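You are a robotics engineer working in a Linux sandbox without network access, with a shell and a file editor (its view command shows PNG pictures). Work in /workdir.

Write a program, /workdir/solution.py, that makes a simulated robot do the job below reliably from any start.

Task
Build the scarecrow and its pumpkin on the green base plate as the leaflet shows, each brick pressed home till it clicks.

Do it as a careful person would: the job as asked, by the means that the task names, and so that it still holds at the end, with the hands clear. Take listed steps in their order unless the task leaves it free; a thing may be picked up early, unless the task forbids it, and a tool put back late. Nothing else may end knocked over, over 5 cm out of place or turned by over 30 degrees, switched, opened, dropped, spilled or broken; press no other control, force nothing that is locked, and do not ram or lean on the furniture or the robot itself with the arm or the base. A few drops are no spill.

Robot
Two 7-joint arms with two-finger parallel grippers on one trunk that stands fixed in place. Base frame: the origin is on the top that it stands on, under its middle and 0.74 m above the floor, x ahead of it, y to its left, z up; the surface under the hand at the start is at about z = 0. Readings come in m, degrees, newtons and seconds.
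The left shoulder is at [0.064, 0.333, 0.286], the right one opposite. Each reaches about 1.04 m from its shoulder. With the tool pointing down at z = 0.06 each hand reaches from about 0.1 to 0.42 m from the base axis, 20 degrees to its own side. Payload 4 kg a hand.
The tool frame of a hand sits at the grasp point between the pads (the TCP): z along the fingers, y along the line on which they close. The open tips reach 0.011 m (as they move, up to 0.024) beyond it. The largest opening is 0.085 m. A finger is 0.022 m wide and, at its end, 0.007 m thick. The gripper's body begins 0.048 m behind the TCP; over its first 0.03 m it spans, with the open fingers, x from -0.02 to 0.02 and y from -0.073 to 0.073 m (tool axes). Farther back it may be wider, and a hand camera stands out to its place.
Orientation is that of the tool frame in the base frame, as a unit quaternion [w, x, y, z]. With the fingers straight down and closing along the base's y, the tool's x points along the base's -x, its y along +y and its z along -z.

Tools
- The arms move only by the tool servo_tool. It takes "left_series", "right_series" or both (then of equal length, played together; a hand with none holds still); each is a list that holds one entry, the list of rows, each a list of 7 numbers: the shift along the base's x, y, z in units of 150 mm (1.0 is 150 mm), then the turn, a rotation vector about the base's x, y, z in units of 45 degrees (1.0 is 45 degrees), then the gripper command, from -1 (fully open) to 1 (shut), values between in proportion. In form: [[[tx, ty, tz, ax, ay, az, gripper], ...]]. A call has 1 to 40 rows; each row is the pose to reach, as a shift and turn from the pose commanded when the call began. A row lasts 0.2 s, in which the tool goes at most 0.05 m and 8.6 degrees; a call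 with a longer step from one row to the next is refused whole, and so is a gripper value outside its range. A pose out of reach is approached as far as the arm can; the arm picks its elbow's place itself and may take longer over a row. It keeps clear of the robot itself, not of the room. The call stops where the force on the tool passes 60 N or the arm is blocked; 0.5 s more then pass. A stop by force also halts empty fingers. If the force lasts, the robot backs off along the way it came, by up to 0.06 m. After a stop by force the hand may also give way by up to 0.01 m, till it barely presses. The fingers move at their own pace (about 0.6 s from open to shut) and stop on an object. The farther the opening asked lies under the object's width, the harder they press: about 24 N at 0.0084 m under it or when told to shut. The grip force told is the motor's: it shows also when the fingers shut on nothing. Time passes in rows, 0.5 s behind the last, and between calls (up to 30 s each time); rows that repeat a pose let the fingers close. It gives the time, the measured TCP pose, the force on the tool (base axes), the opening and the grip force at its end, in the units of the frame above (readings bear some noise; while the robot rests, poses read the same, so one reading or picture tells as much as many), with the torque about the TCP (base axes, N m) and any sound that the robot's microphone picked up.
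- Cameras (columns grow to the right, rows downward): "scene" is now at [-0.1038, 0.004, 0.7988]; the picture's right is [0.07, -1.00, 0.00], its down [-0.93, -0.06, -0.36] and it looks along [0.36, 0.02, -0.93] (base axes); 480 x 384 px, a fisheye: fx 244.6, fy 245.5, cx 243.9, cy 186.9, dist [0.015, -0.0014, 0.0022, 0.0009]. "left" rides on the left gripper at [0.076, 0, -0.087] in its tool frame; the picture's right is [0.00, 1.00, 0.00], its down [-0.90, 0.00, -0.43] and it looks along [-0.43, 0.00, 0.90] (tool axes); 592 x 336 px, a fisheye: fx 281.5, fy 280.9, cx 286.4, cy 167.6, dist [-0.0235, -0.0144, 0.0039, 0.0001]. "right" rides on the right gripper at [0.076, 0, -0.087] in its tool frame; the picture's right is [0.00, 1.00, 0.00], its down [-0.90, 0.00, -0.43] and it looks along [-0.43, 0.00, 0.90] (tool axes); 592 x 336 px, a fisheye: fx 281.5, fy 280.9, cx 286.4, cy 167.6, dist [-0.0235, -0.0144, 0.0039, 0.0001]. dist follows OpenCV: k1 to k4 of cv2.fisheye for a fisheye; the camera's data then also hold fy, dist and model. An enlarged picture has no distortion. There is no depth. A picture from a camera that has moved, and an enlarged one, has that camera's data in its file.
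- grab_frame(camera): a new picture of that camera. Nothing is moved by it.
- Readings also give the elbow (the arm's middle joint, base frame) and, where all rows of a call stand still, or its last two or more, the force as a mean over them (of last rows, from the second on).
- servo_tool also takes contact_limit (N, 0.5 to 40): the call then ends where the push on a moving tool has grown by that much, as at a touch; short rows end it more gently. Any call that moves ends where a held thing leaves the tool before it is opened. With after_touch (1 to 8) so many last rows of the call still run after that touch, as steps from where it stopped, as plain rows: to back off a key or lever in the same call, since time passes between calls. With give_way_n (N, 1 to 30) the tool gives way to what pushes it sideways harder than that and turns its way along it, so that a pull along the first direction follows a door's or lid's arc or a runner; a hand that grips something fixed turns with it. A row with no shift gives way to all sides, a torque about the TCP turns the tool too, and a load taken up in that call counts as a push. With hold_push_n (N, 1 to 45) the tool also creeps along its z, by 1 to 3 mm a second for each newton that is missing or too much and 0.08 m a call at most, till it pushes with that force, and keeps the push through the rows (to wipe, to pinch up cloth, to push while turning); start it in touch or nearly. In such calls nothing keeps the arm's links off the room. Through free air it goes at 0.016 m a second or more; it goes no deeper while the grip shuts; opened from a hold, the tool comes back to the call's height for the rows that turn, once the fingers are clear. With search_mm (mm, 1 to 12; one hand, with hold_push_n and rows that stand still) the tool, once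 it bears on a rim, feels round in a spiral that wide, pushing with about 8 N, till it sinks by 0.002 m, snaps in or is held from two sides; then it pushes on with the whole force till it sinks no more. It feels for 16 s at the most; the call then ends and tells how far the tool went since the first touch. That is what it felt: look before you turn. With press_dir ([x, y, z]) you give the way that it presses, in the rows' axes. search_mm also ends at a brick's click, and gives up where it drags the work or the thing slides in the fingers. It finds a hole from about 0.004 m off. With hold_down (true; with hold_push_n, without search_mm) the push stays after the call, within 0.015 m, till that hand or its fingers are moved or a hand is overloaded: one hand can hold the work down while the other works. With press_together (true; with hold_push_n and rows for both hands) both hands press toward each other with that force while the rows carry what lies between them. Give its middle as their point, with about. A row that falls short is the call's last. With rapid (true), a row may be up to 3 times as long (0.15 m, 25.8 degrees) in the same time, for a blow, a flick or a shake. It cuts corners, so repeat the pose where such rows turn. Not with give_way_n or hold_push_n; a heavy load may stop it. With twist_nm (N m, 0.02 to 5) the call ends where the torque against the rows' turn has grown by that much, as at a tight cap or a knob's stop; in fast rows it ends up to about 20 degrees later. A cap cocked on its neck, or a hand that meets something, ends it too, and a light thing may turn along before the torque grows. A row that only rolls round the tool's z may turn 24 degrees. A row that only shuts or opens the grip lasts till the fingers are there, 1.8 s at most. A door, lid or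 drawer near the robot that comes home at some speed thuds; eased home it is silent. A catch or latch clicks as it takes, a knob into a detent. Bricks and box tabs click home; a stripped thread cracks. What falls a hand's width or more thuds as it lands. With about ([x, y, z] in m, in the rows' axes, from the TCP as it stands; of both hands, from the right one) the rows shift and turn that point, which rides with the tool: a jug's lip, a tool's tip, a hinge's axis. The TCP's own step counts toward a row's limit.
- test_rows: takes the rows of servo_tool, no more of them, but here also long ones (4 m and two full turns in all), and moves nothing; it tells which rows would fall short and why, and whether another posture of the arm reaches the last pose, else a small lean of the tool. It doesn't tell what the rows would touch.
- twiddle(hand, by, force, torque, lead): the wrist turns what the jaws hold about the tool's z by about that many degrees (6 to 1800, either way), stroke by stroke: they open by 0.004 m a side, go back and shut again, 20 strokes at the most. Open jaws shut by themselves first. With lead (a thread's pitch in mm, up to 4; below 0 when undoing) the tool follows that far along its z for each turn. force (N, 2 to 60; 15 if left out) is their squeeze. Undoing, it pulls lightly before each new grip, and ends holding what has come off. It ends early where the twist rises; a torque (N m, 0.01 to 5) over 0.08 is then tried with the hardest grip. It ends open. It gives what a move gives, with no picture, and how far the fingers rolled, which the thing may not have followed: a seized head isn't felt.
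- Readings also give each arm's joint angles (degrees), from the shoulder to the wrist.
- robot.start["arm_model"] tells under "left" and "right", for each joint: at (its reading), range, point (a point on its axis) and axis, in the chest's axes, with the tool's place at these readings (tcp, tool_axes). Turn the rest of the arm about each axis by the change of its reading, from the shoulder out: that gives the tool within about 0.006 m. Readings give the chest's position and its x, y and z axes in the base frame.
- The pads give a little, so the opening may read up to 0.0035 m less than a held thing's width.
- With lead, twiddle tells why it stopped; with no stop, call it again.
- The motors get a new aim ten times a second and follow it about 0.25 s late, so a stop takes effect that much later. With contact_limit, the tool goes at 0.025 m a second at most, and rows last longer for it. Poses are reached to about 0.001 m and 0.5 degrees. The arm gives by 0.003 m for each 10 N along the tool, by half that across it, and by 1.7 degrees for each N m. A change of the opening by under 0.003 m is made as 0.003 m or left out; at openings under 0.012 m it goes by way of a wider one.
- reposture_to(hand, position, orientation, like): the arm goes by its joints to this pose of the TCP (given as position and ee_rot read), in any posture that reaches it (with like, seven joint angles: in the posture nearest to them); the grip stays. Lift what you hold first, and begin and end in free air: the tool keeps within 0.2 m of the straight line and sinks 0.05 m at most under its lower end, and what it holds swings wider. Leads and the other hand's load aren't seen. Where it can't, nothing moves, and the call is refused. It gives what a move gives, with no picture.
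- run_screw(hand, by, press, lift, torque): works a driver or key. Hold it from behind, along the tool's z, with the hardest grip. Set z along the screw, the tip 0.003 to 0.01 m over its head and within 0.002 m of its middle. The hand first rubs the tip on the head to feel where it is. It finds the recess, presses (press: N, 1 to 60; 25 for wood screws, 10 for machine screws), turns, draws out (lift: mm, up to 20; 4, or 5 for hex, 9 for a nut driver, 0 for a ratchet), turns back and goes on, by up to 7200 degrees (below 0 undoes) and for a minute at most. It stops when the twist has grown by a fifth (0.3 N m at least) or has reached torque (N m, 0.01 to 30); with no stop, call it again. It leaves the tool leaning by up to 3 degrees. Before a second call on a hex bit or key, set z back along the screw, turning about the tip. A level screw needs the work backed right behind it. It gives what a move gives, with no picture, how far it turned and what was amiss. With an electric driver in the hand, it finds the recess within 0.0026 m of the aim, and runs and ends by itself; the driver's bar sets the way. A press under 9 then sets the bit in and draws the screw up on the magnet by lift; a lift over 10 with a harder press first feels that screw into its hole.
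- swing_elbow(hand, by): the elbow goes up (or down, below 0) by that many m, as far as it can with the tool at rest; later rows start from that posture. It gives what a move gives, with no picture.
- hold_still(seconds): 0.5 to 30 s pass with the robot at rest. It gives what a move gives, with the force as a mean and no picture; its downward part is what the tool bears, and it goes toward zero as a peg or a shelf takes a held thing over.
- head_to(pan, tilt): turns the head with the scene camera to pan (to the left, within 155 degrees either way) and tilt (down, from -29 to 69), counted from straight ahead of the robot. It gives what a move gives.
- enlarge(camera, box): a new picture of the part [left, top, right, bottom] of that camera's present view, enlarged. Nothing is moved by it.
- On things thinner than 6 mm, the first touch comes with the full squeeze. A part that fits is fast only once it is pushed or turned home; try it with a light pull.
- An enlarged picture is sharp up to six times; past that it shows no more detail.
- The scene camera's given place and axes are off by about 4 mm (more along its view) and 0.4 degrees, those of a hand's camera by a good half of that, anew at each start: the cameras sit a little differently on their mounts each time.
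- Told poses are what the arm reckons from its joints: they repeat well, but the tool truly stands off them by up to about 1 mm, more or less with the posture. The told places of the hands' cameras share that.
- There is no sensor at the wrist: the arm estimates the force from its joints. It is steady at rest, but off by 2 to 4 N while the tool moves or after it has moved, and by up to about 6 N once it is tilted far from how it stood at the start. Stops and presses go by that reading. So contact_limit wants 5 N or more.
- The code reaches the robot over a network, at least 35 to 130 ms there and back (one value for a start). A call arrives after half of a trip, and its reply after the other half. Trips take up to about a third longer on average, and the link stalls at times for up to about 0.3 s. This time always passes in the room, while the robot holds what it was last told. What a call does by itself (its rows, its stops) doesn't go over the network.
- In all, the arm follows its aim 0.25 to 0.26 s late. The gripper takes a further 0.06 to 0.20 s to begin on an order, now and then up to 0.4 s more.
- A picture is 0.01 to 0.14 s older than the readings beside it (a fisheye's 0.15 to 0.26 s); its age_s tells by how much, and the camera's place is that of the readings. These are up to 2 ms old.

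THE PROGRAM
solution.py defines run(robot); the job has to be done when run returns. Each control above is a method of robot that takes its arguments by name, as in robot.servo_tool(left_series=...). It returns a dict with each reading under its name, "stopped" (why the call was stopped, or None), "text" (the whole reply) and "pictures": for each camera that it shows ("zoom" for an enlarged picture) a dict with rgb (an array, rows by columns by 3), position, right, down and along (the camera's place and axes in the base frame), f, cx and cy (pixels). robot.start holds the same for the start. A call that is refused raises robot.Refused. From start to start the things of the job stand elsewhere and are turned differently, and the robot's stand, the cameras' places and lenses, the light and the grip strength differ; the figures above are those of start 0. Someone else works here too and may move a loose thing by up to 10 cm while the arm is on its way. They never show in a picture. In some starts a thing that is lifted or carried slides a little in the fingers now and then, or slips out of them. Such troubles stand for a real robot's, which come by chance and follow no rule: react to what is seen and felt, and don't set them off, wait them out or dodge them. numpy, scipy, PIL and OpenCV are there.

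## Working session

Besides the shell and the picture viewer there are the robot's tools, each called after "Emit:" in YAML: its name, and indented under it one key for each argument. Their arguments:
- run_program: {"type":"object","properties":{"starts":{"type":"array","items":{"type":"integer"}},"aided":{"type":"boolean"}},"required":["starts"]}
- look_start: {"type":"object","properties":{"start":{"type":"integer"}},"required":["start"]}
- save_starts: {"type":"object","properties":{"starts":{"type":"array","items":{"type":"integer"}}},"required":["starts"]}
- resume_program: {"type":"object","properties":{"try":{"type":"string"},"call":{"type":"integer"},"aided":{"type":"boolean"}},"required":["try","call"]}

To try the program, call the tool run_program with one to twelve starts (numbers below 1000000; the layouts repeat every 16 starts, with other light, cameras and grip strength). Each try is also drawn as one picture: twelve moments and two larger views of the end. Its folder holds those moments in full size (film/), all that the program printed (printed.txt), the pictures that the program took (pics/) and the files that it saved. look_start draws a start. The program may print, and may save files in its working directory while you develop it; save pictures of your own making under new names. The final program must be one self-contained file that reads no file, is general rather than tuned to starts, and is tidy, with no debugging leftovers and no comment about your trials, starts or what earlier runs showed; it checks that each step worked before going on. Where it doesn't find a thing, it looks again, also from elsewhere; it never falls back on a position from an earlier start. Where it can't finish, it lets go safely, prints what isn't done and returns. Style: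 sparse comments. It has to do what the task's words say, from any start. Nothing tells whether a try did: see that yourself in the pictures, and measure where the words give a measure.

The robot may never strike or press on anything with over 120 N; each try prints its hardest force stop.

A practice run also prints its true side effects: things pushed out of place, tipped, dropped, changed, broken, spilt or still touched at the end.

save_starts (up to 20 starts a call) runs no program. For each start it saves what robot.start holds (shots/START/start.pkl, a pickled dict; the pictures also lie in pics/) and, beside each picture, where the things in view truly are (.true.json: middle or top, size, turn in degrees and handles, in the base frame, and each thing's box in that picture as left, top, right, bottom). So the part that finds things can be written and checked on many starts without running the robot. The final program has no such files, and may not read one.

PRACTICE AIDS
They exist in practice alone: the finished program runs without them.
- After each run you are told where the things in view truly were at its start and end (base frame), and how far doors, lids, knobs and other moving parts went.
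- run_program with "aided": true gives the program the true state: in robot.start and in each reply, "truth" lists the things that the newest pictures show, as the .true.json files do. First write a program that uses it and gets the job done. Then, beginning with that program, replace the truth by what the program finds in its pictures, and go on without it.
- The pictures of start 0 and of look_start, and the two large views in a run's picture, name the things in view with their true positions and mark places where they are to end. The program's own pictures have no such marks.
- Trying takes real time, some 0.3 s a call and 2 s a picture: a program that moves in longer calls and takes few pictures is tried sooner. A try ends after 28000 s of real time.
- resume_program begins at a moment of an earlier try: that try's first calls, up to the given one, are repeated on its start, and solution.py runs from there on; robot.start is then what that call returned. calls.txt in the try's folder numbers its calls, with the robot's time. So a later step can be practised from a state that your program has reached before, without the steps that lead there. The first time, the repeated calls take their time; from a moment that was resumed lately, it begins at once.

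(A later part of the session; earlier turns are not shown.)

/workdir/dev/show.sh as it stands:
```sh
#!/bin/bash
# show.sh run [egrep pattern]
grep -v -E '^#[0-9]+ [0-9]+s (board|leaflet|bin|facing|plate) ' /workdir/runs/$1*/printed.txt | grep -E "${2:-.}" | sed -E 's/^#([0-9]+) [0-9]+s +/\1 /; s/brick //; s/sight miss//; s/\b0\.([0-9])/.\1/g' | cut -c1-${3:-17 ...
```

```bash
cd /workdir && cat src/60_crew.py src/70_job.py
```

```text
# ---------------------------------------------------------------- getting about and looking round

PARKING_AZIMUTH = 135


def fit_twice(view, shape, guess, reach=0.003):
    slack = (0.006, 0.006, 0.006, 5, 5, 5)
    return Fit(view, shape, Fit(view, shape, guess, slack, reach).frame, slack, 0.0008)


def agreement(fit):
    return min(fit.support[EDGE], fit.support[HOLE])


class Crew:
    """The two arms and the three cameras, and what they know of the table."""

    def __init__(self, robot):
        self.robot = robot
        self.arms = [Arm(robot, "left"), Arm(robot, "right")]
        self.head, self.head_frame = Lens(robot, "scene"), None
        self.world = World([arm.chain.shoulder for arm in self.arms])
        self.planner = Planner(self.world)
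        self.stale = True

    def move(self, arm, target, skin=None):
        skin = hand_skin(arm.opening) if skin is None else skin
        routes = arm.chain.routes(arm.joints, arm.aim, target, skin, self.world.solids())
        for path, _ in itertools.islice(routes, 5):
            if arm.can_follow(path):
                return arm.go(path + path[-1:])
        raise NoWay(f"no way for the {arm.name} arm")

    def rise(self, arm):
        if arm.aim[2, 3] < SAFE_HEIGHT - 0.005:
            target = arm.chain.raised(arm.aim, SAFE_HEIGHT, straighten=True)
            try:
                self.move(arm, target)
            except NoWay:
                back = arm.aim @ shift(z=-0.05)
                arm.follow(straight(arm.aim, back) + straight(back, target))

    def swing(self, arm, tool, splits=2):
        """Takes a raised arm by its joints to the perch over a tool pose, if need be in parts."""
        target, joints = arm.chain.perch(tool)
        try:
            arm.reposture(target, joints)
        except self.robot.Refused:
            if not splits:
                raise NoWay(f"the {arm.name} arm cannot swing round") from None
            halfway = np.mean([arm.chain.polar(frame[:3, 3])[1] for frame in (arm.aim, target)])
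            self.swing(arm, arm.chain.toward(halfway), splits - 1)
            self.swing(arm, tool, splits - 1)

    def park(self, arm):
        if not arm.parked:
            self.rise(arm)
            self.swing(arm, arm.chain.toward(PARKING_AZIMUTH * np.sign(arm.chain.shoulder[1])))
            arm.parked = True

    def bring(self, arm, target):
        """Takes an empty hand to a pose, with the other arm out of the way."""
        for other in self.arms:
            if other is not arm:
                self.park(other)
        if gap(arm.aim, target)[0] < 0.05 and gap(arm.aim, target)[1] < 20:
            with contextlib.suppress(NoWay):
                return self.move(arm, target)
        self.rise(arm)
        self.swing(arm, target)
        try:
            self.move(arm, target)
        except NoWay:
            self.planner.barred.append((arm, target))
            raise

    def bring_to_view(self, arm, point, distance, lowest=0.08, unlike=None):
        arm.opening = FULL_OPENING
        for tool in itertools.islice(self.planner.viewpoints(arm, point, distance, lowest, unlike), 4):
            with contextlib.suppress(NoWay):
                self.bring(arm, tool)
                return
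        raise NoWay(f"the {arm.name} hand finds no place to look from")

    def learn_white(self, lens, view):
        world = self.world
        points = apply(world.board, np.mgrid[-0.31:0.31:0.01, -0.09:0.09:0.01, BOARD_SIZE[2]:1].reshape(3, -1).T)
        points = points[view.shows(points) & ~hidden(points, view.eye, [s.grown(0.008) for s in world.things()])]
        if len(points) > 20:
            colours = view.colours(points)
            lens.white = view.white = np.median(colours[colours.sum(1) >= np.percentile(colours.sum(1), 40)], 0)

    def fit_structure(self, view, guess, radius):
        """The plate with what is built on it, near a guess or else within a radius of it; None if not seen."""
        shape = self.world.structure()
        fits = [fit_twice(view, shape, guess)]
        for height in (0, -0.006, 0.006):
            if max(map(agreement, fits)) > 0.55:
                break
            plate = locate(view, BASE, guess[:3, 3], radius, lambda point: BOARD_SIZE[2] + height)
            if plate:
                frame = BASE.nearest_twin(plate.frame, guess)
                fits += [fit_twice(view, shape, frame @ turn(Z, t)) for t in ((0, 180) if self.world.built else (0,))]
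        best = max(fits, key=agreement)
        if len(fits) > 1 or agreement(best) < .6: note("structure", len(fits), best.support[:2], best.shown)  #D
        return best if agreement(best) > 0.4 else None

    def look_at_structure(self, arm, unlike=None):
        """Looks at the plate from above with an empty hand."""
        world = self.world
        height = world.top() - world.plate[2, 3]
        self.bring_to_view(arm, world.plate[:3, 3] + 0.6 * height * Z, 0.2 + 0.45 * height, world.top() + 0.045, unlike)
        view = arm.look(np.vstack([s.grown(0.012).corners() for s in [BASE.hull.placed(world.plate)] + world.tower()]))
        if arm.lens.white is None:
            view.white = self.head.white
            self.learn_white(arm.lens, view)
        fit = self.fit_structure(view, world.plate, 0.04)
        if fit is None:
            raise Missing("the plate is not where it was")
        return fit

    def calibrate(self, arm):
        """Finds how a hand's camera sits on its mount, from two looks at the plate."""
        world = self.world
        first = self.look_at_structure(arm)
        second = self.look_at_structure(arm, unlike=arm.aim)
        seen = [(fit.view.frame, inverse(fit.view.frame) @ fit.frame) for fit in (first, second)]
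        flat = world.off_board(apply(first.frame, BASE.body.corners())).max() < 0.03

        def plate_at(x):
            return shift(*x[6:8], BOARD_SIZE[2] + PLATE_HEIGHT + x[8]) @ turn(Z, x[9])

        def errors(x):
            weights = np.array([4e-4, 4e-4, 4e-4, 0.004, 0.004, 0.003]) * (1 if flat else [1, 1, 1, 20, 20, 1])
            misses = [difference(camera @ moved(np.eye(4), x[:6]) @ plate, plate_at(x)) / weights for camera, plate in seen]
            return np.r_[np.ravel(misses), x[:3] / [0.003, 0.003, 0.005], x[3:6] / 0.005, x[8] / (1e-4 if flat else 0.003)]

        start = np.r_[np.zeros(6), first.frame[:2, 3], 0, heading(first.frame)]
        result = least_squares(errors, start, x_scale=[1e-3] * 9 + [0.1])
        note("calibration", arm.name, result.x[:3] * 1e3, np.degrees(result.x[3:6]), "worst", np.abs(result.fun).max(), first.support[:2], second.support[:2], arm.lens.white)  #D
        if np.abs(result.fun).max() > 6:
            world.plate = level(second.frame, world.plate[2, 3])
            raise Trouble("the two looks at the plate disagree")
        arm.lens.correction = moved(np.eye(4), result.x[:6])
        offset = (plate_at(result.x) - world.plate)[:3, 3] * [1, 1, 0]
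        if not any(other.calibrated for other in self.arms) and np.linalg.norm(offset) < 0.02:
            world.nudge(offset)
            self.head.correction = inverse(self.head_frame) @ pose(offset) @ self.head_frame
        world.plate, arm.calibrated = plate_at(result.x), True

    def head_view(self, points):
        view = self.head.picture(self.head_frame, points)[0]
        arms = self.world.trunk[len(MAST):] + [solid for arm in self.arms for solid in arm.body()]
        view.screens = MAST + [solid.grown(-0.25 * solid.half.min()) for solid in arms]
        return view

    def survey(self):
        """Parks the arms and goes over the whole table with the head camera."""
        world = self.world
        for arm in self.arms:
            self.park(arm)
        if self.head_frame is None:
            self.robot.head_to(pan=0, tilt=68.5)
            self.head_frame = camera_frame(self.robot.grab_frame(camera="scene")["pictures"]["scene"])
        wide = self.head_view(disc((0.3, 0, 0), 1.0))
        self.find_furniture(wide)
        centres = np.array([(x, y, 0.0) for x in (0.2, 0.62) for y in (-0.57, -0.19, 0.19, 0.57)])
        tiles = [self.head_view(disc(centre, 0.27)) for centre in centres]
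        for tile in tiles:
            tile.screens += [s.grown(0.003) for s in world.furniture()]
        self.find_plate(tiles)
        found = []
        for centre, tile in zip(centres, tiles):
            tile.screens += [s.grown(0.004) for s in world.tower()]
            found += bricks_in(tile, KINDS[1:], world.floor,
                               lambda p: apart(centre, p) < apart(centres, p).min() + 0.02 and self.in_reach(p))
        out_of_sight = [b for b in world.loose if hidden(b.solid.corners(), wide.eye, tiles[0].screens).mean() > 0.3]
        world.loose = []
        self.merge([self.levelled(brick) for brick in found] + out_of_sight)
        self.stale = False
        note_stock(world)  #D

    def in_reach(self, point):
        return point[0] > -0.03 and self.world.off_board(point) < 0.27

    def find_furniture(self, view):
        world = self.world
        links = np.vstack([np.linspace(*arm.chain.forward(arm.joints)[1][[1, 3]], 30) for arm in self.arms])
        grey = np.median(view.colours(links[view.contains(view.project(links))]), 0)
        board, score = find_pale(view, paleness(view, grey), board_probes, 180, lambda places: np.abs(places[:, 1]) < 0.6)
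        note("board", board[:2, 3] * 1e3, heading(board), score)  #D
        if score > 0.3:
            world.board = board
        if world.board is None:
            raise Missing("the board is not in sight")
        self.learn_white(self.head, view)

        def beside_board(places):
            return np.abs(world.off_board(places) - 0.22) < 0.15

        world.leaflet = world.bin = None
        for name, probes, period in (("leaflet", leaflet_probes, 360), ("bin", bin_probes, 180)):
            frame, score = find_pale(view, paleness(view, grey), probes, period, beside_board)
            note(name, frame[:2, 3] * 1e3, heading(frame), score)  #D
            if score > 0.3:
                setattr(world, name, frame)
                view.screens = view.screens + world.furniture()

    def find_plate(self, tiles):
        world, seen = self.world, []
        for tile in tiles:
            for point in coloured_spots(tile, "green")[:1]:
                if self.in_reach(point) and tile.contains(tile.project(disc(point, 0.04))).all():
                    plate = locate(tile, BASE, point, BASE.radius, lambda p: BOARD_SIZE[2])
                    if plate:
                        seen.append((plate.merit, plate.frame, tile))
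        if not seen:
            raise Missing("the plate is not in sight")
        _, frame, tile = max(seen, key=lambda entry: entry[0])
        frame = level(frame, BOARD_SIZE[2] + PLATE_HEIGHT)
        if world.plate is not None:
            frame = BASE.nearest_twin(frame, world.plate)
            if world.built and gap(frame, world.plate)[1] > 10:
                frame = max(frame, frame @ turn(Z, 180), key=lambda f: Fit(tile, world.structure(), f, [0.003] * 3 + [2] * 3).support[EDGE])
        if world.plate is None or gap(frame, world.plate)[0] > 0.008 or gap(frame, world.plate)[1] > 3:
            world.plate = frame

    def levelled(self, brick):
        """From afar, tilts are trusted only at the board's edge."""
        edge = self.world.off_board(brick.solid.corners())
        if lean(brick.frame) < 45 and (edge.min() > 0.003 or edge.max() < 0):
            attitude = turn(Z, heading(brick.frame))
            brick.frame = resting(brick.kind, attitude, brick.middle, self.world.floor(brick.middle))
        return brick

    def merge(self, bricks):
        """Adds bricks to those known; of two in one place the one that was seen better stays."""
        kept = []
        for brick in sorted(bricks + self.world.loose, key=lambda b: -b.merit):
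            if all(min(brick.solid.distance(b.middle), b.solid.distance(brick.middle)) > 0.004 for b in kept):
                kept.append(brick)
        self.world.loose = kept

    def take_stock(self, arm, point, radius):
        """Takes a picture with a hand's camera and brings the bricks within a radius of a point up to date."""
        world = self.world
        view = arm.look(np.vstack([disc(point + z * Z, radius) for z in (-0.01, 0.02)]))
        view.screens += world.trunk + [s.grown(0.002) for s in world.tower() + world.furniture()]
        found = bricks_in(view, KINDS[1:], world.floor, lambda p: apart(p, point) < radius)
        found = [brick for brick in found if brick.merit > 0.45]
        for brick in found:
            if view.shows(brick.solid.corners()).mean() > 0.7:
                brick.merit += 1
        world.loose = [b for b in world.loose if not view.shows(b.solid.grown(0.005).corners()).all()
                       or apart(b.middle, point) > radius - 0.015]
        for brick in world.loose:
            brick.merit = min(brick.merit, 0.99)
        self.merge(found)
        return found

    def blind_spots(self):
        """Points on the table that the head camera cannot see, nearest to the board first."""
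        world = self.world
        grid = np.mgrid[0.02:0.95:0.02, -0.8:0.8:0.02, 0.012:1].reshape(3, -1).T
        solids = world.trunk + world.furniture() + world.tower()
        screens = solids + [s for arm in self.arms if arm.parked for s in arm.body()]
        free = np.min([s.distance(grid) for s in solids], 0) > 0.015
        points = grid[free & hidden(grid, self.head_frame[:3, 3], screens) & (world.off_board(grid) < 0.2)]
        return points[np.argsort(world.off_board(points))]

    def look_round(self, point):
        for arm in sorted(self.arms, key=lambda a: abs(a.chain.polar(point)[0] - 0.4) - 0.1 * a.calibrated):
            with contextlib.suppress(NoWay):
                self.ready(arm)
                self.bring_to_view(arm, point, 0.3)
                found = self.take_stock(arm, point, 0.15)
                note("search", point * 1e3, [b.kind.name for b in found])  #D
                return

    def search(self, kind):
        """Looks with the hands' cameras, first where the head camera sees badly, until a brick of a kind shows."""
        world = self.world
        for arm in self.arms:
            self.park(arm)
        doubtful = [b.middle for b in world.loose if b.kind.colour == kind.colour and b.merit < 0.62]
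        everywhere = np.mgrid[0.0:0.95:0.05, -0.8:0.8:0.05, 0.012:1].reshape(3, -1).T
        everywhere = everywhere[np.argsort(world.off_board(everywhere))]
        points = np.vstack(doubtful + [self.blind_spots(), everywhere[world.off_board(everywhere) < 0.27]])
        while not any(brick.kind is kind for brick in world.loose):
            if not len(points):
                raise Missing(f"no {kind.name} is in sight")
            point = points[apart(points, points[0]) < 0.12][:60].mean(0)
            points = points[1:][apart(points[1:], point) > 0.1]
            self.look_round(point)

    def ready(self, arm):
        if not arm.calibrated:
            self.calibrate(arm)


# ---------------------------------------------------------------- building

PRESS_FORCE = 19


class Load:
    """A brick in a hand; held is its pose in the tool's frame."""

    def __init__(self, arm, kind, grasp):
        self.arm, self.kind, self.grasp, self.held = arm, kind, grasp, inverse(grasp.tool)

    def is_held(self):
        return abs(self.arm.width - self.grasp.width) < 0.005

    def check(self):
        if not self.is_held():
            raise Missing(f"the {self.kind.name} is not between the fingers")

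    def skin(self):
        return np.vstack([hand_skin(self.grasp.width), apply(self.held, self.kind.skin)])


class Job(Crew):
    load = None

    def pick(self, plan, replan):
        """Looks at a brick from close by, and takes it. Returns the plan as it then stands, and the load."""
        arm, kind = plan.arm, plan.brick.kind
        for _ in range(4):
            arm.opening = max(plan.grasp.opening, 0.06)
            self.bring(arm, plan.approach)
            point = plan.brick.middle
            for radius in (kind.radius + 0.035, 0.17):
                found = [b for b in self.take_stock(arm, point, radius) if b.kind is kind and b in self.world.loose]
                if found:
                    break
            else:
                self.world.loose = [b for b in self.world.loose if b is not plan.brick]
                raise (Missing if plan.brick.merit > 0.6 else Trouble)(f"the {kind.name} is not where it was")
            brick = min(found, key=lambda b: apart(b.middle, point))
            note("  seen", (brick.middle - point) * 1e3, "z", brick.solid.corners()[:, 2].min() * 1e3, "lean", lean(brick.frame), "merit", brick.merit)  #D
            plan = replan(brick, [arm])
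            if plan is None:
                raise Trouble(f"the {arm.name} hand cannot take the {kind.name}")
            note_plan(plan)  #D
            distance, angle = gap(plan.approach, arm.aim)
            if distance < 0.025 and angle < 15 and brick.merit > 1:
                break
        arm.opening = plan.grasp.opening
        near = plan.tool @ shift(z=-0.028)
        path = straight(arm.aim, plan.approach) + straight(plan.approach, near)
        if not arm.can_follow(path + [plan.tool]):
            self.planner.barred.append((arm, plan.tool))
            raise NoWay(f"the {arm.name} hand does not get to the {kind.name}")
        arm.go(path)
        if arm.follow(straight(near, plan.tool, 0.005), contact_limit=8) and gap(arm.tool, plan.tool)[0] > 0.002:
            arm.follow(straight(arm.aim, plan.approach))
            raise Trouble(f"the fingers met something at the {kind.name}")
        arm.grip(0)
        load = Load(arm, kind, plan.grasp)
        if not load.is_held():
            arm.grip(plan.grasp.opening)
            arm.follow(straight(arm.aim, plan.approach))
            raise Trouble(f"the fingers missed the {kind.name}")
        self.load = load
        self.world.loose.remove(brick)
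        arm.go(straight(arm.aim, lifted(plan.tool), 0.02))
        load.check()
        return plan, load

    def sight(self, load, seat):
        """One picture of the held brick over the structure. Returns the tool's pose with the brick seated."""
        world, arm, kind = self.world, load.arm, load.kind
        load.check()
        brick = kind.hull.placed(arm.tool @ load.held)
        below = kind.hull.placed(world.plate @ seat).grown(0.016)
        view = arm.look(np.vstack([brick.grown(0.006).corners(), below.corners(), disc(world.plate[:3, 3], 0.05)]))
        held = self.fit_held(view, load)
        view.screens = view.screens + [kind.hull.placed(held.frame).grown(0.0005)]
        structure = self.fit_structure(view, world.plate, 0.06)
        if structure is None:
            raise Missing("the plate is not where it was")
        note_sight(world, load, seat, view, held, structure)  #D
        world.plate, load.held = structure.frame, inverse(view.tool) @ held.frame
        return moved(arm.tool, difference(world.plate @ seat @ inverse(load.held), view.tool))

    def fit_held(self, view, load):
        guess = view.tool @ load.held
        best = fit_twice(view, load.kind.shape, guess, 0.002)
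        slides = itertools.product((0, -0.004, 0.004, -0.008, 0.008), (0, 0.004, -0.004, 0.008), (0, -8, 8, -18, 18))
        for x, z, pitch in sorted(slides, key=lambda s: abs(s[0]) + abs(s[1]) + 0.0004 * abs(s[2]))[1:]:
            if merit_of(load.kind, best) > 0.6:
                break
            about = view.tool @ shift(z=0.015)
            fit = fit_twice(view, load.kind.shape, about @ shift(x, 0, z) @ turn(Y, pitch) @ inverse(about) @ guess, 0.002)
            best = max(best, fit, key=lambda f: merit_of(load.kind, f))
        return best

    def set_brick(self, load, goal):
        world, arm, kind = self.world, load.arm, load.kind
        seat = inverse(world.plate) @ goal.frame
        self.move(arm, self.planner.above(goal, kind, load.held), load.skin())
        seated = self.sight(load, seat)
        arm.settle(shift(z=arm.tool[2, 3] - seated[2, 3]) @ seated)
        arm.settle(shift(z=0.012) @ seated)
        seated = self.sight(load, seat)
        for _ in range(4):
            for height in (0.009, 0.007, 0.005):
                arm.settle(shift(z=height) @ seated)
            note("  off", difference(arm.tool, seated) * np.repeat([1e3, 57.3], 3))  #D
            clicked = arm.press(PRESS_FORCE, seated[2, 3] - 0.002)
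            seated = self.sight(load, seat)
            if clicked or arm.tool[2, 3] - seated[2, 3] < 0.0033:
                break
            arm.back_off(0.008)
        arm.go(straight(arm.aim, arm.tool, 0.006))
        self.release(load)
        top = self.planner.above(goal, kind, load.held)
        arm.go(straight(arm.aim, shift(z=top[2, 3] - arm.aim[2, 3]) @ arm.aim))
        if not clicked:
            self.press_from_above(arm, goal, load)
        world.built.append(goal.step)

    def press_from_above(self, arm, goal, load):
        world = self.world
        arm.grip(0)
        point = apply(world.plate @ goal.step.seat, STUD_HEIGHT * Z)
        tool = pose(point, arm.aim[:3, :3]) @ shift(z=-tip_reach(0))
        arm.go(straight(arm.aim, shift(z=0.02) @ tool))
        arm.settle(shift(z=0.008) @ tool)
        arm.press(50, tool[2, 3] - 0.004)
        arm.back_off(0.03)

    def release(self, load):
        load.arm.grip(load.grasp.width + 2 * RELEASE_GAP)
        self.load = None

    def put_down(self, load, goal):
        arm, kind = load.arm, load.kind
        above = self.planner.above(goal, kind, load.held)
        self.move(arm, above, load.skin())
        load.check()
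        view = arm.look(kind.hull.placed(arm.tool @ load.held).grown(0.015).corners())
        load.held = inverse(view.tool) @ self.fit_held(view, load).frame
        tool = goal.frame @ inverse(load.held)
        near = shift(z=0.012) @ tool
        arm.go(straight(arm.aim, near))
        arm.follow(straight(near, shift(z=-0.001) @ tool, 0.003), contact_limit=6)
        self.release(load)
        self.world.loose.append(Brick(kind, goal.frame))
        arm.go(straight(arm.aim, lifted(arm.aim), 0.02))

    def carry_out(self, plan, replan):
        if not plan.arm.calibrated:
            return self.calibrate(plan.arm)
        plan, load = self.pick(plan, replan)
        if plan.goal.step:
            self.set_brick(load, plan.goal)
        else:
            self.put_down(load, plan.goal)

    def advance(self, step):
        """Makes one move toward the next step of the leaflet."""
        world, planner = self.world, self.planner
        if not any(brick.kind is step.kind for brick in world.loose):
            self.search(step.kind)
        replan = functools.partial(planner.toward, step)
        plans = [plan for plan in (replan(brick, self.arms) for brick in world.loose if brick.kind is step.kind) if plan]
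        if not plans:
            raise Trouble(f"no way to take a {step.kind.name}")
        plan = min(plans, key=lambda p: p.cost + (0 if p.goal.step else 3) - 4 * min(p.brick.merit, 0.6))
        note_plan(plan)  #D
        self.carry_out(plan, replan)

    def recover(self):
        load = self.load
        if load and load.is_held():
            raise SystemExit("held in trouble")
        if load:
            self.release(load)
            self.stale = True
        if self.stale:
            self.survey()

    def work(self):
        world = self.world
        self.survey()
        facing = self.planner.choose_facing(self.arms)
        note("facing", facing)  #D
        for step in STEPS:
            for _ in range(9):
                try:
                    self.recover()
                    self.advance(step)
                except Trouble as trouble:
                    note("!!", trouble)  #D
                    self.stale |= isinstance(trouble, Missing)
                if step in world.built:
                    break
            else:
                raise Trouble(f"the {step.name} could not be set")
        for arm in self.arms:
            self.park(arm)


def run(robot):
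    robot = spy(robot)  #D
    Job(robot).work()
```

```bash
cd /workdir && cat dev/debug.py dev/common.py dev/probe_lib.py dev/probe_stiff.py; ls runs
```

```text
import time as _time
_S={'n':0,'t':0,'t0':_time.time()}
import pickle as _pickle
def _bare(r):
    r=dict(r); r['pictures']={k:{a:b for a,b in p.items() if a!='rgb'} for k,p in (r.get('pictures') or {}).items()}; return r
def _log(x,mode='ab'):
    with open('calls.pkl',mode) as f: _pickle.dump(x,f)
class spy:
    def __init__(s,r): s._r=r; _log(('start',None,_bare(r.start)),'wb')
    def __getattr__(s,k):
        v=getattr(s._r,k)
        if k in('start','Refused'): return v
        def f(**kw):
            _S['n']+=1
            try: r=v(**kw)
            except Exception as e:
                _log((k,None,str(e))); raise
            _S['t']=r.get('time',_S['t']); _log((k,kw if k!='test_rows' else None,_bare(r))); return r
        return f
def _f(x):
    if isinstance(x,(float,np.floating)): return '%.2f'%x
    if isinstance(x,np.ndarray): return '['+' '.join(('%.2f' if abs(v)<10 else '%.0f')%v for v in x.ravel())+']'
    return str(x)
def note(*a): print('#%d %.0fs'%(_S['n'],_S['t']),*map(_f,a))
def note_reply(arm,options):
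    extra=[l[:150] for l in arm.reply['text'].split('\n') if l.strip() and 'joints allow' not in l and not l.startswith(('time','left_','right_','chest','head'))]
    if [e for e in extra if e!='heard: click']: note('    >','F',np.array(arm.reading('wrist_force')),'z',arm.tool[2,3]*1e3,'w',arm.width*1e3,extra)
def note_plan(p): note('plan',p.arm.name,p.brick.kind.name,p.brick.middle*1e3,'->',p.goal.step.name if p.goal.step else p.goal.frame[:3,3]*1e3,'cost',p.cost,'tilt',180-lean(p.tool),'w',round(p.grasp.opening*1e3))
def note_stock(w):
    note('plate',w.plate[:3,3]*1e3,heading(w.plate))
    note(len(w.loose),'; '.join('%s %d,%d %.0f %.2f'%(b.kind.name.replace(' brick',''),*b.middle[:2]*1e3,lean(b.frame),b.merit) for b in w.loose))
def _d(a,b):
    m=inverse(b)@a; return np.r_[m[:3,3]*1e3,np.degrees(rotation_vector(m))]
def note_sight(w,load,seat,view,held,st):
    a=inverse(view.tool)@held.frame; b=shift(z=-load.kind.height)
    d=difference(held.frame@b,st.frame@seat@b); R=view.tool[:3,:3]; x=unit(R[:,0]*[1,1,0]); M=np.array([x,np.cross(Z,x),Z])
    note('  sight miss',np.r_[M@d[:3]*1e3,np.degrees(M@d[3:])],'slid',np.round(np.array(gap(a,load.held))*[1e3,1],1),'plate',np.round(np.array(gap(st.frame,w.plate))*[1e3,1],1),'sup',held.support[:2],merit_of(load.kind,held),st.support[:2])
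def note_curve(c,clicks):
    p0=c[0][0]; note('  press',' '.join('%.1f:%.0f'%((p0-p)[2]*1e3,f[2]) for p,f in c),'| side',c[-1][1][:2],'moved',(c[-1][0]-p0)[:2]*1e3,'CLICK'*clicks)
import sys,glob,pickle,time,json
def load(*parts):
    g={}
    for f in sorted(glob.glob('/workdir/src/*.py')):
        if not parts or any(f.split('/')[-1].startswith(str(p)) for p in parts):
            exec(compile(open(f).read(),f,'exec'),g)
    exec(open('/workdir/dev/debug.py').read(),g)
    return g
NAMES={'green base plate':'BASE','brown two-by-three brick':'FOOT','blue two-by-two brick':'LEG','blue two-by-six brick':'HIPS','red two-by-four brick':'CHEST','red two-by-eight brick':'ARMS','yellow two-by-two brick':'HAND','orange round brick':'ROUND','black two-by-four building plate':'BRIM','black two-by-two brick':'HAT'}
import re,os
def truth(run,when='start'):
    "parse 'truly' line kept in runs/<run>/truth.txt, else shots"
    start=int(run.split('start')[1]); out={}
    for c in ('scene','left','right'):
        t=json.load(open(f'/workdir/shots/{start%16}/pics/000_{c}.true.json')); t=t if isinstance(t,list) else t['things']
        for x in t:
            if 'size' in x: out[(x['name'],tuple(x['centre']))]=x
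    return list(out.values())
def pic(g,run,n):
    f=glob.glob(f'/workdir/runs/{run}/pics/{n:03d}_*.png')[0]; c=json.load(open(f[:-3]+'json'))
    return g['View'](g['cv2'].imread(f)[...,::-1].copy(),g['camera_frame'](c),c['f'],c['cx'],c['cy'])
def draw(g,im,v,shape,frame,col=(255,255,0),k=1):
    ed=shape.seen_from(g['apply'](g['inverse'](frame),v.eye))
    for p in (v.project(g['apply'](frame,ed[:,:3]))+.5)*k-.5: g['cv2'].circle(im,(int(round(p[0])),int(round(p[1]))),0,col,-1)
def true_world(g,i):
    "World from saved truth; tilted bricks get leaned over the nearest board edge"
    import numpy as np
    class R: pass
    r=R(); r.start=pickle.load(open(f'/workdir/shots/{i}/start.pkl','rb'))
    arms=[g['Arm'](r,h) for h in('left','right')]
    w=g['World']([a.chain.shoulder for a in arms]); T=truth(f'start{i}')
    shift,turn,Z=g['shift'],g['turn'],g['Z']
    fr=lambda x,z=0: shift(*x['centre'][:2],z)@turn(Z,x['yaw'])
    w.board=shift(.325,-.23)@turn(Z,-90); w.leaflet=shift(.57,-.23)@turn(Z,-90)
    for x in T:
        if 'board' in x['name']: w.board=fr(x)
        if 'leaflet' in x['name']: w.leaflet=fr(x)@shift(y=-.02)
        if 'green' in x['name']: w.plate=fr(x,.0154)
    w.bin=w.board@shift(.505,-.02)
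    for x in T:
        if x['name'] in NAMES and 'green' not in x['name']:
            k=g[NAMES[x['name']]]; p=g['apply'](g['inverse'](w.board),x['centre'])
            j=(np.abs(p[:2])-[.33,.105]).argmax(); out=w.board[:3,j]*np.sign(p[j])
            A=turn(np.cross(Z,out),x['tilt'])@turn(Z,x['yaw'])
            w.loose.append(g['Brick'](k,g['pose'](x['centre'],A[:3,:3])@g['inverse'](k.hull.frame)))
            b=w.loose[-1]; b.frame=shift(z=x['foot_top_z'][0]-g['apply'](b.frame,k.body.corners())[:,2].min())@b.frame
    return w,arms
class Replay:
    "stands in for the robot: hands out the recorded replies of a run in order"
    class Refused(Exception): pass
    def __init__(s,run):
        import cv2
        s.dir=glob.glob(f'/workdir/runs/{run}*')[0]; s.log=[]
        with open(s.dir+'/calls.pkl','rb') as f:
            while True:
                try: s.log.append(pickle.load(f))
                except EOFError: break
        s.files=[f for f in sorted(glob.glob(s.dir+'/pics/*.png'),key=lambda f:int(os.path.basename(f).split('_')[0])) if not os.path.basename(f).startswith('000')]
        s.start=s.log[0][2]; s.n=0; k=0
        for c,p in s.start['pictures'].items():
            f=f'{s.dir}/pics/000_{c}.png'
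            if os.path.exists(f): p['rgb']=cv2.imread(f)[...,::-1].copy()
        for name,kw,r in s.log[1:]:
            if isinstance(r,dict):
                for p in r['pictures'].values(): p['file']=s.files[k]; k+=1
    def reply(s,n):
        import cv2
        r=s.log[n][2]
        if not isinstance(r,dict): raise s.Refused(r)
        for p in r['pictures'].values(): p['rgb']=cv2.imread(p['file'])[...,::-1].copy()
        return r
    def __getattr__(s,k):
        def f(**kw):
            s.n+=1
            assert s.log[s.n][0]==k,(s.n,s.log[s.n][0],k)
            return s.reply(s.n)
        return f
import numpy as np, cv2, pickle, time
from scipy.spatial.transform import Rotation as Rot
def q2R(q): return Rot.from_quat([q[1],q[2],q[3],q[0]]).as_matrix()
def R2q(R):
    x,y,z,w=Rot.from_matrix(R).as_quat(); return [w,x,y,z]
def Rz(a): return Rot.from_euler('z',a,degrees=True).as_matrix()
def Ry(a): return Rot.from_euler('y',a,degrees=True).as_matrix()
DOWN=np.diag([-1.,1,-1])
ABASE={'left':np.array([.06,.33]),'right':np.array([.06,-.33])}
def wrap(a): return (a+180)%360-180
def split(R):
    z=R[:,2]; ax=np.cross([0,0,-1.],z); s=np.linalg.norm(ax)
    sw=ax/s*np.arctan2(s,-z[2]) if s>1e-9 else np.zeros(3)
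    M=Rot.from_rotvec(-sw).as_matrix()@R@DOWN
    return sw,np.degrees(np.arctan2(M[1,0],M[0,0]))
def join(sw,psi): return Rot.from_rotvec(sw).as_matrix()@Rz(psi)@DOWN
def gcmd(w): return float(np.clip(1-2*w/0.085,-1,1))
class P:
    def __init__(s,robot):
        s.r=robot; s.last=robot.start; s.log=[]
        s.cmd={h:(np.array(s.last[h+'_position']),q2R(s.last[h+'_ee_rot'])) for h in('left','right')}
        s.g={h:gcmd(s.last[h+'_width']) if s.last[h+'_grasp_force']<5 else 1. for h in('left','right')}
    def az(s,h,p):
        d=p[:2]-ABASE[h]; return np.degrees(np.arctan2(d[1],d[0]))
    def go(s,h,p,R,g=None,v=0.045,w=8,hold=1,**kw):
        p=np.array(p,float); p0,R0=s.cmd[h]; g=s.g[h] if g is None else g
        sw0,ps0=split(R0); sw1,ps1=split(R)
        q7=s.last[h+'_joint angles'][6]*(-1 if h=='left' else 1)
        ph0=q7+wrap(ps0+180-s.az(h,p0)-q7); ph1=wrap(ps1+180-s.az(h,p))
        dps=ph1-ph0+s.az(h,p)-s.az(h,p0)
        if abs(wrap(dps))<15: dps=wrap(dps)
        n=int(max(1,np.ceil(np.linalg.norm(p-p0)/v),np.ceil(np.hypot(abs(dps),np.degrees(np.linalg.norm(sw1-sw0)))*1.05/w)))
        rows=[];prev=np.zeros(3)
        for k in list(range(1,n+1))+[n]*hold:
            Rk=join(sw0+(sw1-sw0)*k/n,ps0+dps*k/n)
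            rv=Rot.from_matrix(Rk@R0.T).as_rotvec(degrees=True)
            rows.append((p0+(p-p0)*k/n,Rk))
        while rows:
            part,rows=rows[:20] if abs(dps)>150 else rows[:40],rows[20:] if abs(dps)>150 else rows[40:]
            p0,R0=s.cmd[h]
            rr=[[float(x) for x in (*((a-p0)/.15),*(Rot.from_matrix(b@R0.T).as_rotvec(degrees=True)/45),g)] for a,b in part]
            s.last=s.r.servo_tool(**{h+'_series':[rr]},**kw)
            s.cmd[h]=part[-1]; s.g[h]=g
            if s.last['stopped'] or kw:
                s.sync(h); break
        return s.last
    def sync(s,h):
        s.cmd[h]=(np.array(s.last[h+'_position']),q2R(s.last[h+'_ee_rot']))
    def say(s,h,tag=''):
        L=s.last; o='right' if h=='left' else 'left'
        extra=[l for l in L['text'].split('\n') if not l.startswith(('time','left_','right_','chest','head','left joints','right joints'))]
        print(tag,'t',L['time'],'p',L[h+'_position'],'err',np.round((np.array(L[h+'_position'])-s.cmd[h][0])*1e3,1),np.round(Rot.from_matrix(q2R(L[h+'_ee_rot'])@s.cmd[h][1].T).as_rotvec(degrees=True),2),'F',L[h+'_wrist_force'],'w',L[h+'_width'],L[h+'_grasp_force'],'q',L[h+'_joint angles'],[e[:90] for e in extra] or '')
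    def zoom(s,h,pt,rad,tag):
        L=s.last; R=q2R(L[h+'_ee_rot']); p=np.array(L[h+'_position'])
        c=R.T@(np.array(pt)-p)-[0.076,0,-0.087]
        x,y,z=c[1],c@[-.9026,0,-.4305],c@[-.4305,0,.9026]
        r=np.hypot(x,y); th=np.arctan2(r,z); k=281.5*th*(1-.0235*th**2-.0144*th**4)/max(r,1e-9)
        u,v=286.4+k*x,167.6+k*y; hw=281.5*rad/np.linalg.norm(c)
        r=s.r.enlarge(camera=h,box=[int(max(0,u-hw)),int(max(0,v-hw)),int(min(591,u+hw)),int(min(335,v+hw))])
        s.log.append(dict(tag=tag,hand=h,pic=r['pictures']['zoom'],truth=r.get('truth'),read={k:v for k,v in L.items() if k not in('pictures','truth','text')}))
    def dump(s): pickle.dump(s.log,open('log.pkl','wb'))
def run(robot):
    import pickle
    c=Crew(spy(robot)); out=[]
    g=globals(); g['note_reply']=lambda *a:None
    def rec(tag,arm): out.append((tag,arm.name,arm.aim.copy(),arm.tool,arm.joints,np.array(arm.reading('wrist_force')),np.array(arm.reading('wrist_torque'))))
    for name,p,yaw in ((0,(0.36,-0.10),0),(0,(0.30,0.15),90),(1,(0.30,-0.10),0)):
        arm=c.arms[name]; arm.opening=0
        T=shift(*p,0.06)@turn(Z,yaw)@DOWN
        c.bring(arm,T); rec('free',arm)
        if p[1]<0:
            for d in (X*.3,X*.3,X*.3,X*.3,-X*.3,-X*.3,-X*.3,-X*.3,Y*.5,Y*.5,-Y*.5,-Y*.5):
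                t=pose(d*1e-3)@arm.aim; arm.follow([t,t]); rec('step',arm)
            arm.follow([arm.aim]*15); rec('wait',arm)
            for d in (X*0,X*.5,X*.5,Y*.5,Y*.5,-X*.5,-X*.5,-Y*.5,-Y*.5):
                t=pose(d*1e-3)@arm.aim; up=shift(z=.006)@t; arm.follow([up,up]+straight(up,t,.002)+[t]); rec('hop',arm)
        low=shift(z=0.009+tip_reach(0)+0.002-arm.aim[2,3])@arm.aim
        arm.follow(straight(arm.aim,low,.01)+[low]); rec('low',arm)
        for d in ((0,0,-6),(0,0,-10),(0,0,-14),(3,0,-14),(-3,0,-14),(0,0,-14),(0,3,-14),(0,-3,-14),(0,0,-14),(0,0,-18),(0,0,-8),(0,0,4)):
            t=pose(np.array(d)*1e-3)@low; arm.follow(straight(arm.aim,t,.002)+[t,t]); rec('press',arm)
        arm.follow(straight(arm.aim,T))
    pickle.dump(out,open('stiff.pkl','wb'))
002_start6
003_start6
005_start8
006_start8
007_start8
008_start12
009_start3
010_start4
011_start16
011_start17
011_start18
011_start19
011_start20
011_start21
011_start22
011_start23
012_start24
012_start25
012_start26
012_start27
012_start28
012_start29
012_start30
012_start31
013_start0
014_start0
015_start0
016_start1
016_start3
```

```bash
cd /workdir && dev/show.sh 016_start1 . 190 | head -150
```

```text
17 13 red 2x8 305,-54 0 .85; blue 2x6 433,-63 12 .85; blue 2x2 374,42 0 .83; blue 2x2 436,42 19 .79; orange round 244,-2 0 .78; orange round 181,105 0 .77; black 2x2 184,-397 0 .74; yellow 2
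17 plan right brown 2x3 [253 -426 19] -> left boot cost 1.15 tilt 10.00 w 47
21 structure 2 [.81 .93] 1.00
27 structure 2 [.87 .91] 1.00
27 calibration right [.90 2.60 -1.85] [-.10 .13 .05] worst .87 [.81 .93] [.87 .91] [147 136 113]
27 plan right brown 2x3 [257 -421 19] -> left boot cost .72 tilt 10.00 w 47
33 seen [-2.90 1.13 .09] z 8.94 lean .30 merit 1.92
33 plan right brown 2x3 [254 -419 19] -> left boot cost .75 tilt 10.28 w 47
41  [-.24 .63 45 .33 -.52 -.00] slid [.60 .50] plate [.40 .10] sup [.66 .90] .77 [.84 .95]
44  [-.07 -.54 12 .02 .31 .06] slid [.10 .30] plate [.50 .00] sup [.69 .85] .76 [.73 .91]
47 off [-.28 .88 4.95 .03 .31 -.41]
52 press .0:0 .7:3 .8:8 .8:17 1.0:18 1.0:25 | side [1.40 .10] moved [.20 .00] 
53  [-.35 .75 3.81 -.89 .19 -.40] slid [.10 .60] plate [.20 .00] sup [.67 .88] .76 [.77 .90]
57 off [.22 .04 4.50 .29 -.10 -.05]
64 press .0:0 1.1:-1 1.6:5 1.9:10 2.2:14 4.5:12 4.6:18 4.8:23 | side [1.10 -.90] moved [.30 .40] CLICK
65  [.58 -.06 .50 .09 -.31 -.03] slid [1.00 .10] plate [1.00 .10] sup [.66 .88] .73 [.70 .90]
75 search [239 -511 12] ['brown 2x3 brick', 'red 2x4 brick', 'black 2x2 brick']
75 plan right brown 2x3 [188 -556 8.70] -> right boot cost 1.35 tilt .63 w 63
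81 seen [-.41 .50 .91] z -.01 lean .05 merit 1.81
81 plan right brown 2x3 [188 -556 9.61] -> right boot cost 1.41 tilt .05 w 63
89  [.23 -1.05 49 -.01 -.49 .11] slid [1.00 .60] plate [.40 .10] sup [.90 .73] .65 [.77 .85]
92  [-.56 .55 12 .10 -.16 .13] slid [.00 .10] plate [.30 .10] sup [.91 .67] .82 [.80 .76]
95 off [.46 .96 5.92 -.26 .01 -.26]
99 press .0:0 1.6:2 1.6:8 1.7:13 1.7:20 | side [-2.80 .10] moved [.30 -.30] 
100  [.72 -1.00 4.50 .10 -.47 .01] slid [.10 .20] plate [.30 .10] sup [.91 .61] .83 [.81 .81]
104 off [.14 .57 4.89 .00 -.34 .02]
110 press .0:0 1.1:2 1.3:8 1.4:10 2.9:13 4.0:15 4.2:20 | side [-.90 1.20] moved [-.10 -.20] CLICK
111  [.02 .01 .52 -.38 .57 .00] slid [.20 1.00] plate [.50 .20] sup [.80 .79] .78 [.77 .82]
114 plan right blue 2x2 [440 49 15] -> left leg cost .29 tilt 19.38 w 47
120 seen [3.38 -.01 -.20] z -.12 lean 19.99 merit 1.95
120 plan right blue 2x2 [444 49 14] -> left leg cost .35 tilt 19.99 w 47
128  [.82 1.51 45 -.17 -.56 -1.08] slid [.60 .70] plate [1.10 .60] sup [.88 .67] .88 [.82 .89]
131  [-.29 .34 11 -.04 .20 .37] slid [.10 .30] plate [.40 .00] sup [.87 .67] .88 [.79 .85]
134 off [.19 -.46 5.17 .31 .55 .37]
139 press .0:0 1.9:0 2.3:5 2.8:8 4.4:8 5.6:9 | side [.70 -.40] moved [-.30 .30] CLICK
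140  [-.02 .06 -.20 -.11 -.70 .13] slid [.10 .40] plate [.10 .30] sup [.90 .64] .87 [.80 .85]
143 plan right blue 2x2 [378 48 19] -> right leg cost .17 tilt .00 w 47
149 seen [-1.62 -.19 .31] z 9.21 lean .30 merit 1.96
149 plan right blue 2x2 [377 48 19] -> right leg cost .21 tilt .30 w 47
157  [.51 .47 49 -.17 .47 -.68] slid [.90 .70] plate [.80 .10] sup [.86 .76] .89 [.81 .81]
160  [.47 .01 12 .35 -.20 -.28] slid [.40 .30] plate [.20 .10] sup [.86 .79] .90 [.83 .80]
163 off [.20 -1.03 4.74 .12 -.28 .30]
167 press .0:0 .1:5 .2:11 2.7:8 4.1:8 | side [-.40 1.60] moved [-.90 .40] CLICK
168  [.14 .00 .44 -.33 .41 .15] slid [.10 .30] plate [.10 .20] sup [.82 .77] .87 [.85 .80]
171 plan right blue 2x6 [437 -58 12] -> hips cost .27 tilt 11.91 w 47
177 seen [-1.58 -.52 6.12] z .06 lean 10.14 merit 1.96
177 plan right blue 2x6 [436 -59 18] -> hips cost .31 tilt 10.14 w 47
185  [-1.31 .77 45 -.19 .20 -.56] slid [.50 .40] plate [1.20 .10] sup [.82 .85] .68 [.85 .84]
188  [-.16 .44 12 .29 -.37 .43] slid [.00 .10] plate [.20 .00] sup [.81 .85] .65 [.85 .86]
191 off [.21 .00 5.33 .32 .03 -.07]
196 press .0:0 1.7:2 1.9:6 2.1:11 2.2:16 2.4:21 | side [.30 -1.30] moved [.20 -.20] 
197  [-.07 -.08 2.80 .28 .18 .02] slid [.10 .10] plate [.30 .10] sup [.80 .87] .62 [.88 .87]
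214 press .0:0 1.9:0 4.1:0 5.5:0 5.6:5 5.6:10 5.6:16 6.6:20 7.7:22 7.8:26 8.0:31 8.4:34 | side [2.40 -.90] moved [.00 -.10] CLICK
215 plan right red 2x4 [311 -382 18] -> chest cost .46 tilt .97 w 47
221 seen [.95 .35 -.14] z 8.70 lean .07 merit 1.91
221 plan right red 2x4 [312 -381 18] -> chest cost .50 tilt .07 w 47
229  [-.62 -.60 43 -.40 -.05 .48] slid [2.30 .10] plate [1.40 .50] sup [.82 .76] .69 [.86 .88]
232  [.47 -.05 12 .38 .25 -.15] slid [.30 .50] plate [.50 .10] sup [.77 .84] .69 [.85 .80]
235 off [-.42 .24 5.10 -.06 .29 .24]
240 press .0:0 1.5:1 1.7:5 1.9:10 2.0:16 2.2:22 | side [-.90 -1.00] moved [.10 -.20] 
241  [.16 -.07 3.01 .23 .03 -.04] slid [.00 .10] plate [.40 .40] sup [.79 .85] .67 [.86 .81]
256 press .0:0 2.1:-0 4.2:-0 5.8:-0 5.9:4 5.9:10 5.9:15 6.0:20 6.3:24 8.8:22 | side [1.60 -.30] moved [-.50 -.30] CLICK
257 plan right red 2x8 [310 -49 19] -> arms cost .04 tilt .00 w 47
263 seen [.84 -.64 .38] z 8.92 lean .41 merit 1.91
263 plan right red 2x8 [311 -50 19] -> arms cost .05 tilt .41 w 47
271  [-.13 -1.12 45 .08 -.24 -.06] slid [1.30 .10] plate [1.30 .50] sup [.89 .89] .70 [.92 .93]
274  [-.17 -.39 11 .46 -.23 -.11] slid [.00 .20] plate [1.20 .50] sup [.75 .90] .64 [.88 .89]
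277 off [.62 -.56 5.34 .04 .26 .30]
282 press .0:0 1.2:3 1.2:8 1.3:13 1.3:18 1.4:23 | side [-1.60 -.40] moved [.00 -.10] 
283  [.94 .83 4.20 .21 -.35 .24] slid [.20 .30] plate [.40 .00] sup [.86 .90] .68 [.89 .88]
287 off [-.22 .03 4.71 -.35 .20 -.33]
292 press .0:0 .5:4 .5:8 .5:10 .6:17 .7:23 | side [-1.60 .10] moved [.10 .10] 
293  [-.02 -.20 4.05 -.29 -.24 .05] slid [.10 .30] plate [.30 .10] sup [.82 .89] .68 [.87 .89]
297 off [-.48 .24 5.05 -.30 .23 -.04]
303 press .0:0 1.4:1 3.7:2 3.7:8 3.7:9 3.8:15 3.9:20 | side [-.90 -.70] moved [.10 -.10] 
304  [-.18 -.83 1.30 .09 -.12 -.02] slid [.10 .10] plate [.60 .10] sup [.94 .90] .73 [.87 .88]
322 press .0:0 2.1:-2 4.2:-1 6.1:-2 7.6:-0 7.7:4 7.7:9 8.4:13 8.5:19 8.5:22 8.6:27 8.8:31 9.0:35 | side [-1.60 .50] moved [-.10 .40] CLICK
323 plan right yellow 2x2 [462 -248 9.60] -> left hand cost .50 tilt 10.00 w 47
329 seen [3.03 -2.21 1.21] z 1.10 lean .29 merit 1.86
329 plan right yellow 2x2 [465 -250 11] -> left hand cost .30 tilt .29 w 47
337  [-1.26 -.98 43 .89 -.89 .38] slid [1.20 .80] plate [.80 .50] sup [.90 .74] .88 [.88 .86]
340  [-.90 .67 12 -.02 -.05 -.37] slid [.10 .20] plate [.40 .00] sup [.87 .74] .87 [.87 .82]
343 off [-.26 .24 5.21 .05 -.01 -.28]
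348 press .0:0 1.6:0 2.3:3 2.8:10 4.6:8 4.9:13 | side [-.40 -.60] moved [.40 .00] CLICK
349  [-.29 .11 .04 -.14 .35 .12] slid [.00 .40] plate [.40 .50] sup [.88 .79] .88 [.87 .89]
352 plan right yellow 2x2 [126 -38 9.60] -> right hand cost .64 tilt 10.00 w 47
358 seen [-.20 .60 .99] z .87 lean .35 merit 1.85
358 plan right yellow 2x2 [126 -37 11] -> right hand cost .71 tilt 10.12 w 47
366  [-.20 -.02 47 .21 .08 -.25] slid [1.40 .40] plate [1.10 .20] sup [.77 .70] .83 [.68 .84]
369  [.31 .25 12 -.01 -.53 .33] slid [.30 .30] plate [.60 .10] sup [.86 .71] .88 [.69 .82]
372 off [-.05 .26 5.07 -.19 .03 .23]
377 press .0:0 2.0:-0 2.3:4 2.7:8 3.9:10 5.4:11 | side [.10 2.00] moved [-.20 -.20] CLICK
378  [-.02 -.39 -.14 -.36 -.42 .61] slid [.10 .60] plate [.40 .20] sup [.85 .69] .87 [.72 .81]
381 plan right orange round [249 3.57 19] -> head cost .04 tilt .00 w 47
387 seen [.98 .46 -.15] z 8.79 lean .23 merit 1.83
387 plan right orange round [250 4.03 18] -> head cost .04 tilt .23 w 47
395  [-.90 -.35 48 .01 .38 -.23] slid [1.00 .20] plate [.70 .20] sup [.62 .83] .80 [.87 .82]
398  [.80 -.19 12 -.02 -.07 -.09] slid [.20 .10] plate [.50 .10] sup [.63 .78] .77 [.88 .84]
401 off [-.69 -.02 4.26 .07 -.01 .48]
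406 press .0:0 1.2:2 1.6:6 2.6:8 4.2:8 4.6:12 | side [-.60 1.80] moved [.70 .10] CLICK
407  [-.35 -.12 -.40 -.58 .09 .10] slid [.20 .30] plate [.80 .50] sup [.53 .74] .55 [.84 .82]
410 plan right black 2x4 plate [365 -398 12] -> brim cost .07 tilt .12 w 47
416 seen [-.20 .23 .52] z 9.34 lean .21 merit 1.94
416 plan right black 2x4 plate [364 -398 13] -> brim cost .07 tilt .21 w 47
424  [-.63 -1.28 45 -.26 .39 -.40] slid [.80 .70] plate [1.70 .40] sup [.87 .60] .74 [.87 .81]
427  [.37 .10 12 .04 -.31 .03] slid [.10 .10] plate [.10 .00] sup [.88 .59] .74 [.85 .86]
430 off [-.27 .79 4.94 -.29 -.11 .03]
435 press .0:0 1.8:2 2.1:6 2.8:11 4.4:10 5.3:11 | side [.50 .60] moved [.30 -.50] CLICK
436  [-.14 -.02 -.26 .06 -.28 -.16] slid [.10 .10] plate [.40 .20] sup [.81 .64] .69 [.80 .91]
439 plan right black 2x2 [189 -392 9.60] -> hat cost 1.36 tilt 25.00 w 47
445 seen [-2.01 1.15 -.42] z -.59 lean .57 merit 1.85
445 plan right black 2x2 [187 -390 9.18] -> hat cost 1.44 tilt 24.43 w 47
453  [.69 -.90 46 -.11 .28 .87] slid [.60 .40] plate [1.00 .60] sup [.71 .84] .57 [.85 .86]
456  [.32 .17 11 -.05 -.36 .11] slid [.10 .30] plate [.30 .10] sup [.69 .81] .47 [.86 .84]
459 off [.23 -.08 5.44 .14 -.05 -.32]
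464 press .0:0 2.0:1 2.3:6 3.1:8 4.9:9 5.4:13 | side [.10 -.10] moved [.00 .20] CLICK
465  [.03 .07 .03 .29 -.06 .08] slid [.00 .10] plate [.20 .40] sup [.58 .79] .38 [.87 .83]
468 plan right orange round [186 112 9.60] -> pumpkin cost 1.20 tilt 25.00 w 47
474 seen [1.19 -.23 .57] z .44 lean .47 merit 1.81
474 plan right orange round [187 111 10] -> pumpkin cost 1.28 tilt 24.57 w 47
482  [-3.76 -1.52 169 .40 .60 -2.23] slid [2.80 2.40] plate [1.70 .40] sup [.63 .87] .55 [.74 .80]
485  [-.33 .12 11 .21 -.09 -.57] slid [.30 .70] plate [1.00 .60] sup [.60 .82] .54 [.62 .84]
488 off [-.15 .91 5.14 -.41 .02 -.19]
493 press .0:0 2.3:-1 2.9:4 3.1:6 4.0:9 5.9:10 | side [.50 .20] moved [-.20 -.20] CLICK
494 structure 7 [.74 .53] .18
494  [-1.01 .03 -.62 -.02 .55 -.41] slid [.10 .10] plate [1.40 .60] sup [.57 .77] .52 [.74 .53]
```

```bash
cd /workdir && ls runs/016_start1 runs/016_start1/film; ls runs/016_start1/pics | wc -l
```

```text
runs/016_start1:
calls.pkl
calls.txt
film
film.png
pics
printed.txt
solution.py

runs/016_start1/film:
00_0s.png
01_55s.png
02_82s.png
03_104s.png
04_134s.png
05_177s.png
06_221s.png
07_287s.png
08_355s.png
09_445s.png
10_555s.png
11_675s.png
144
```

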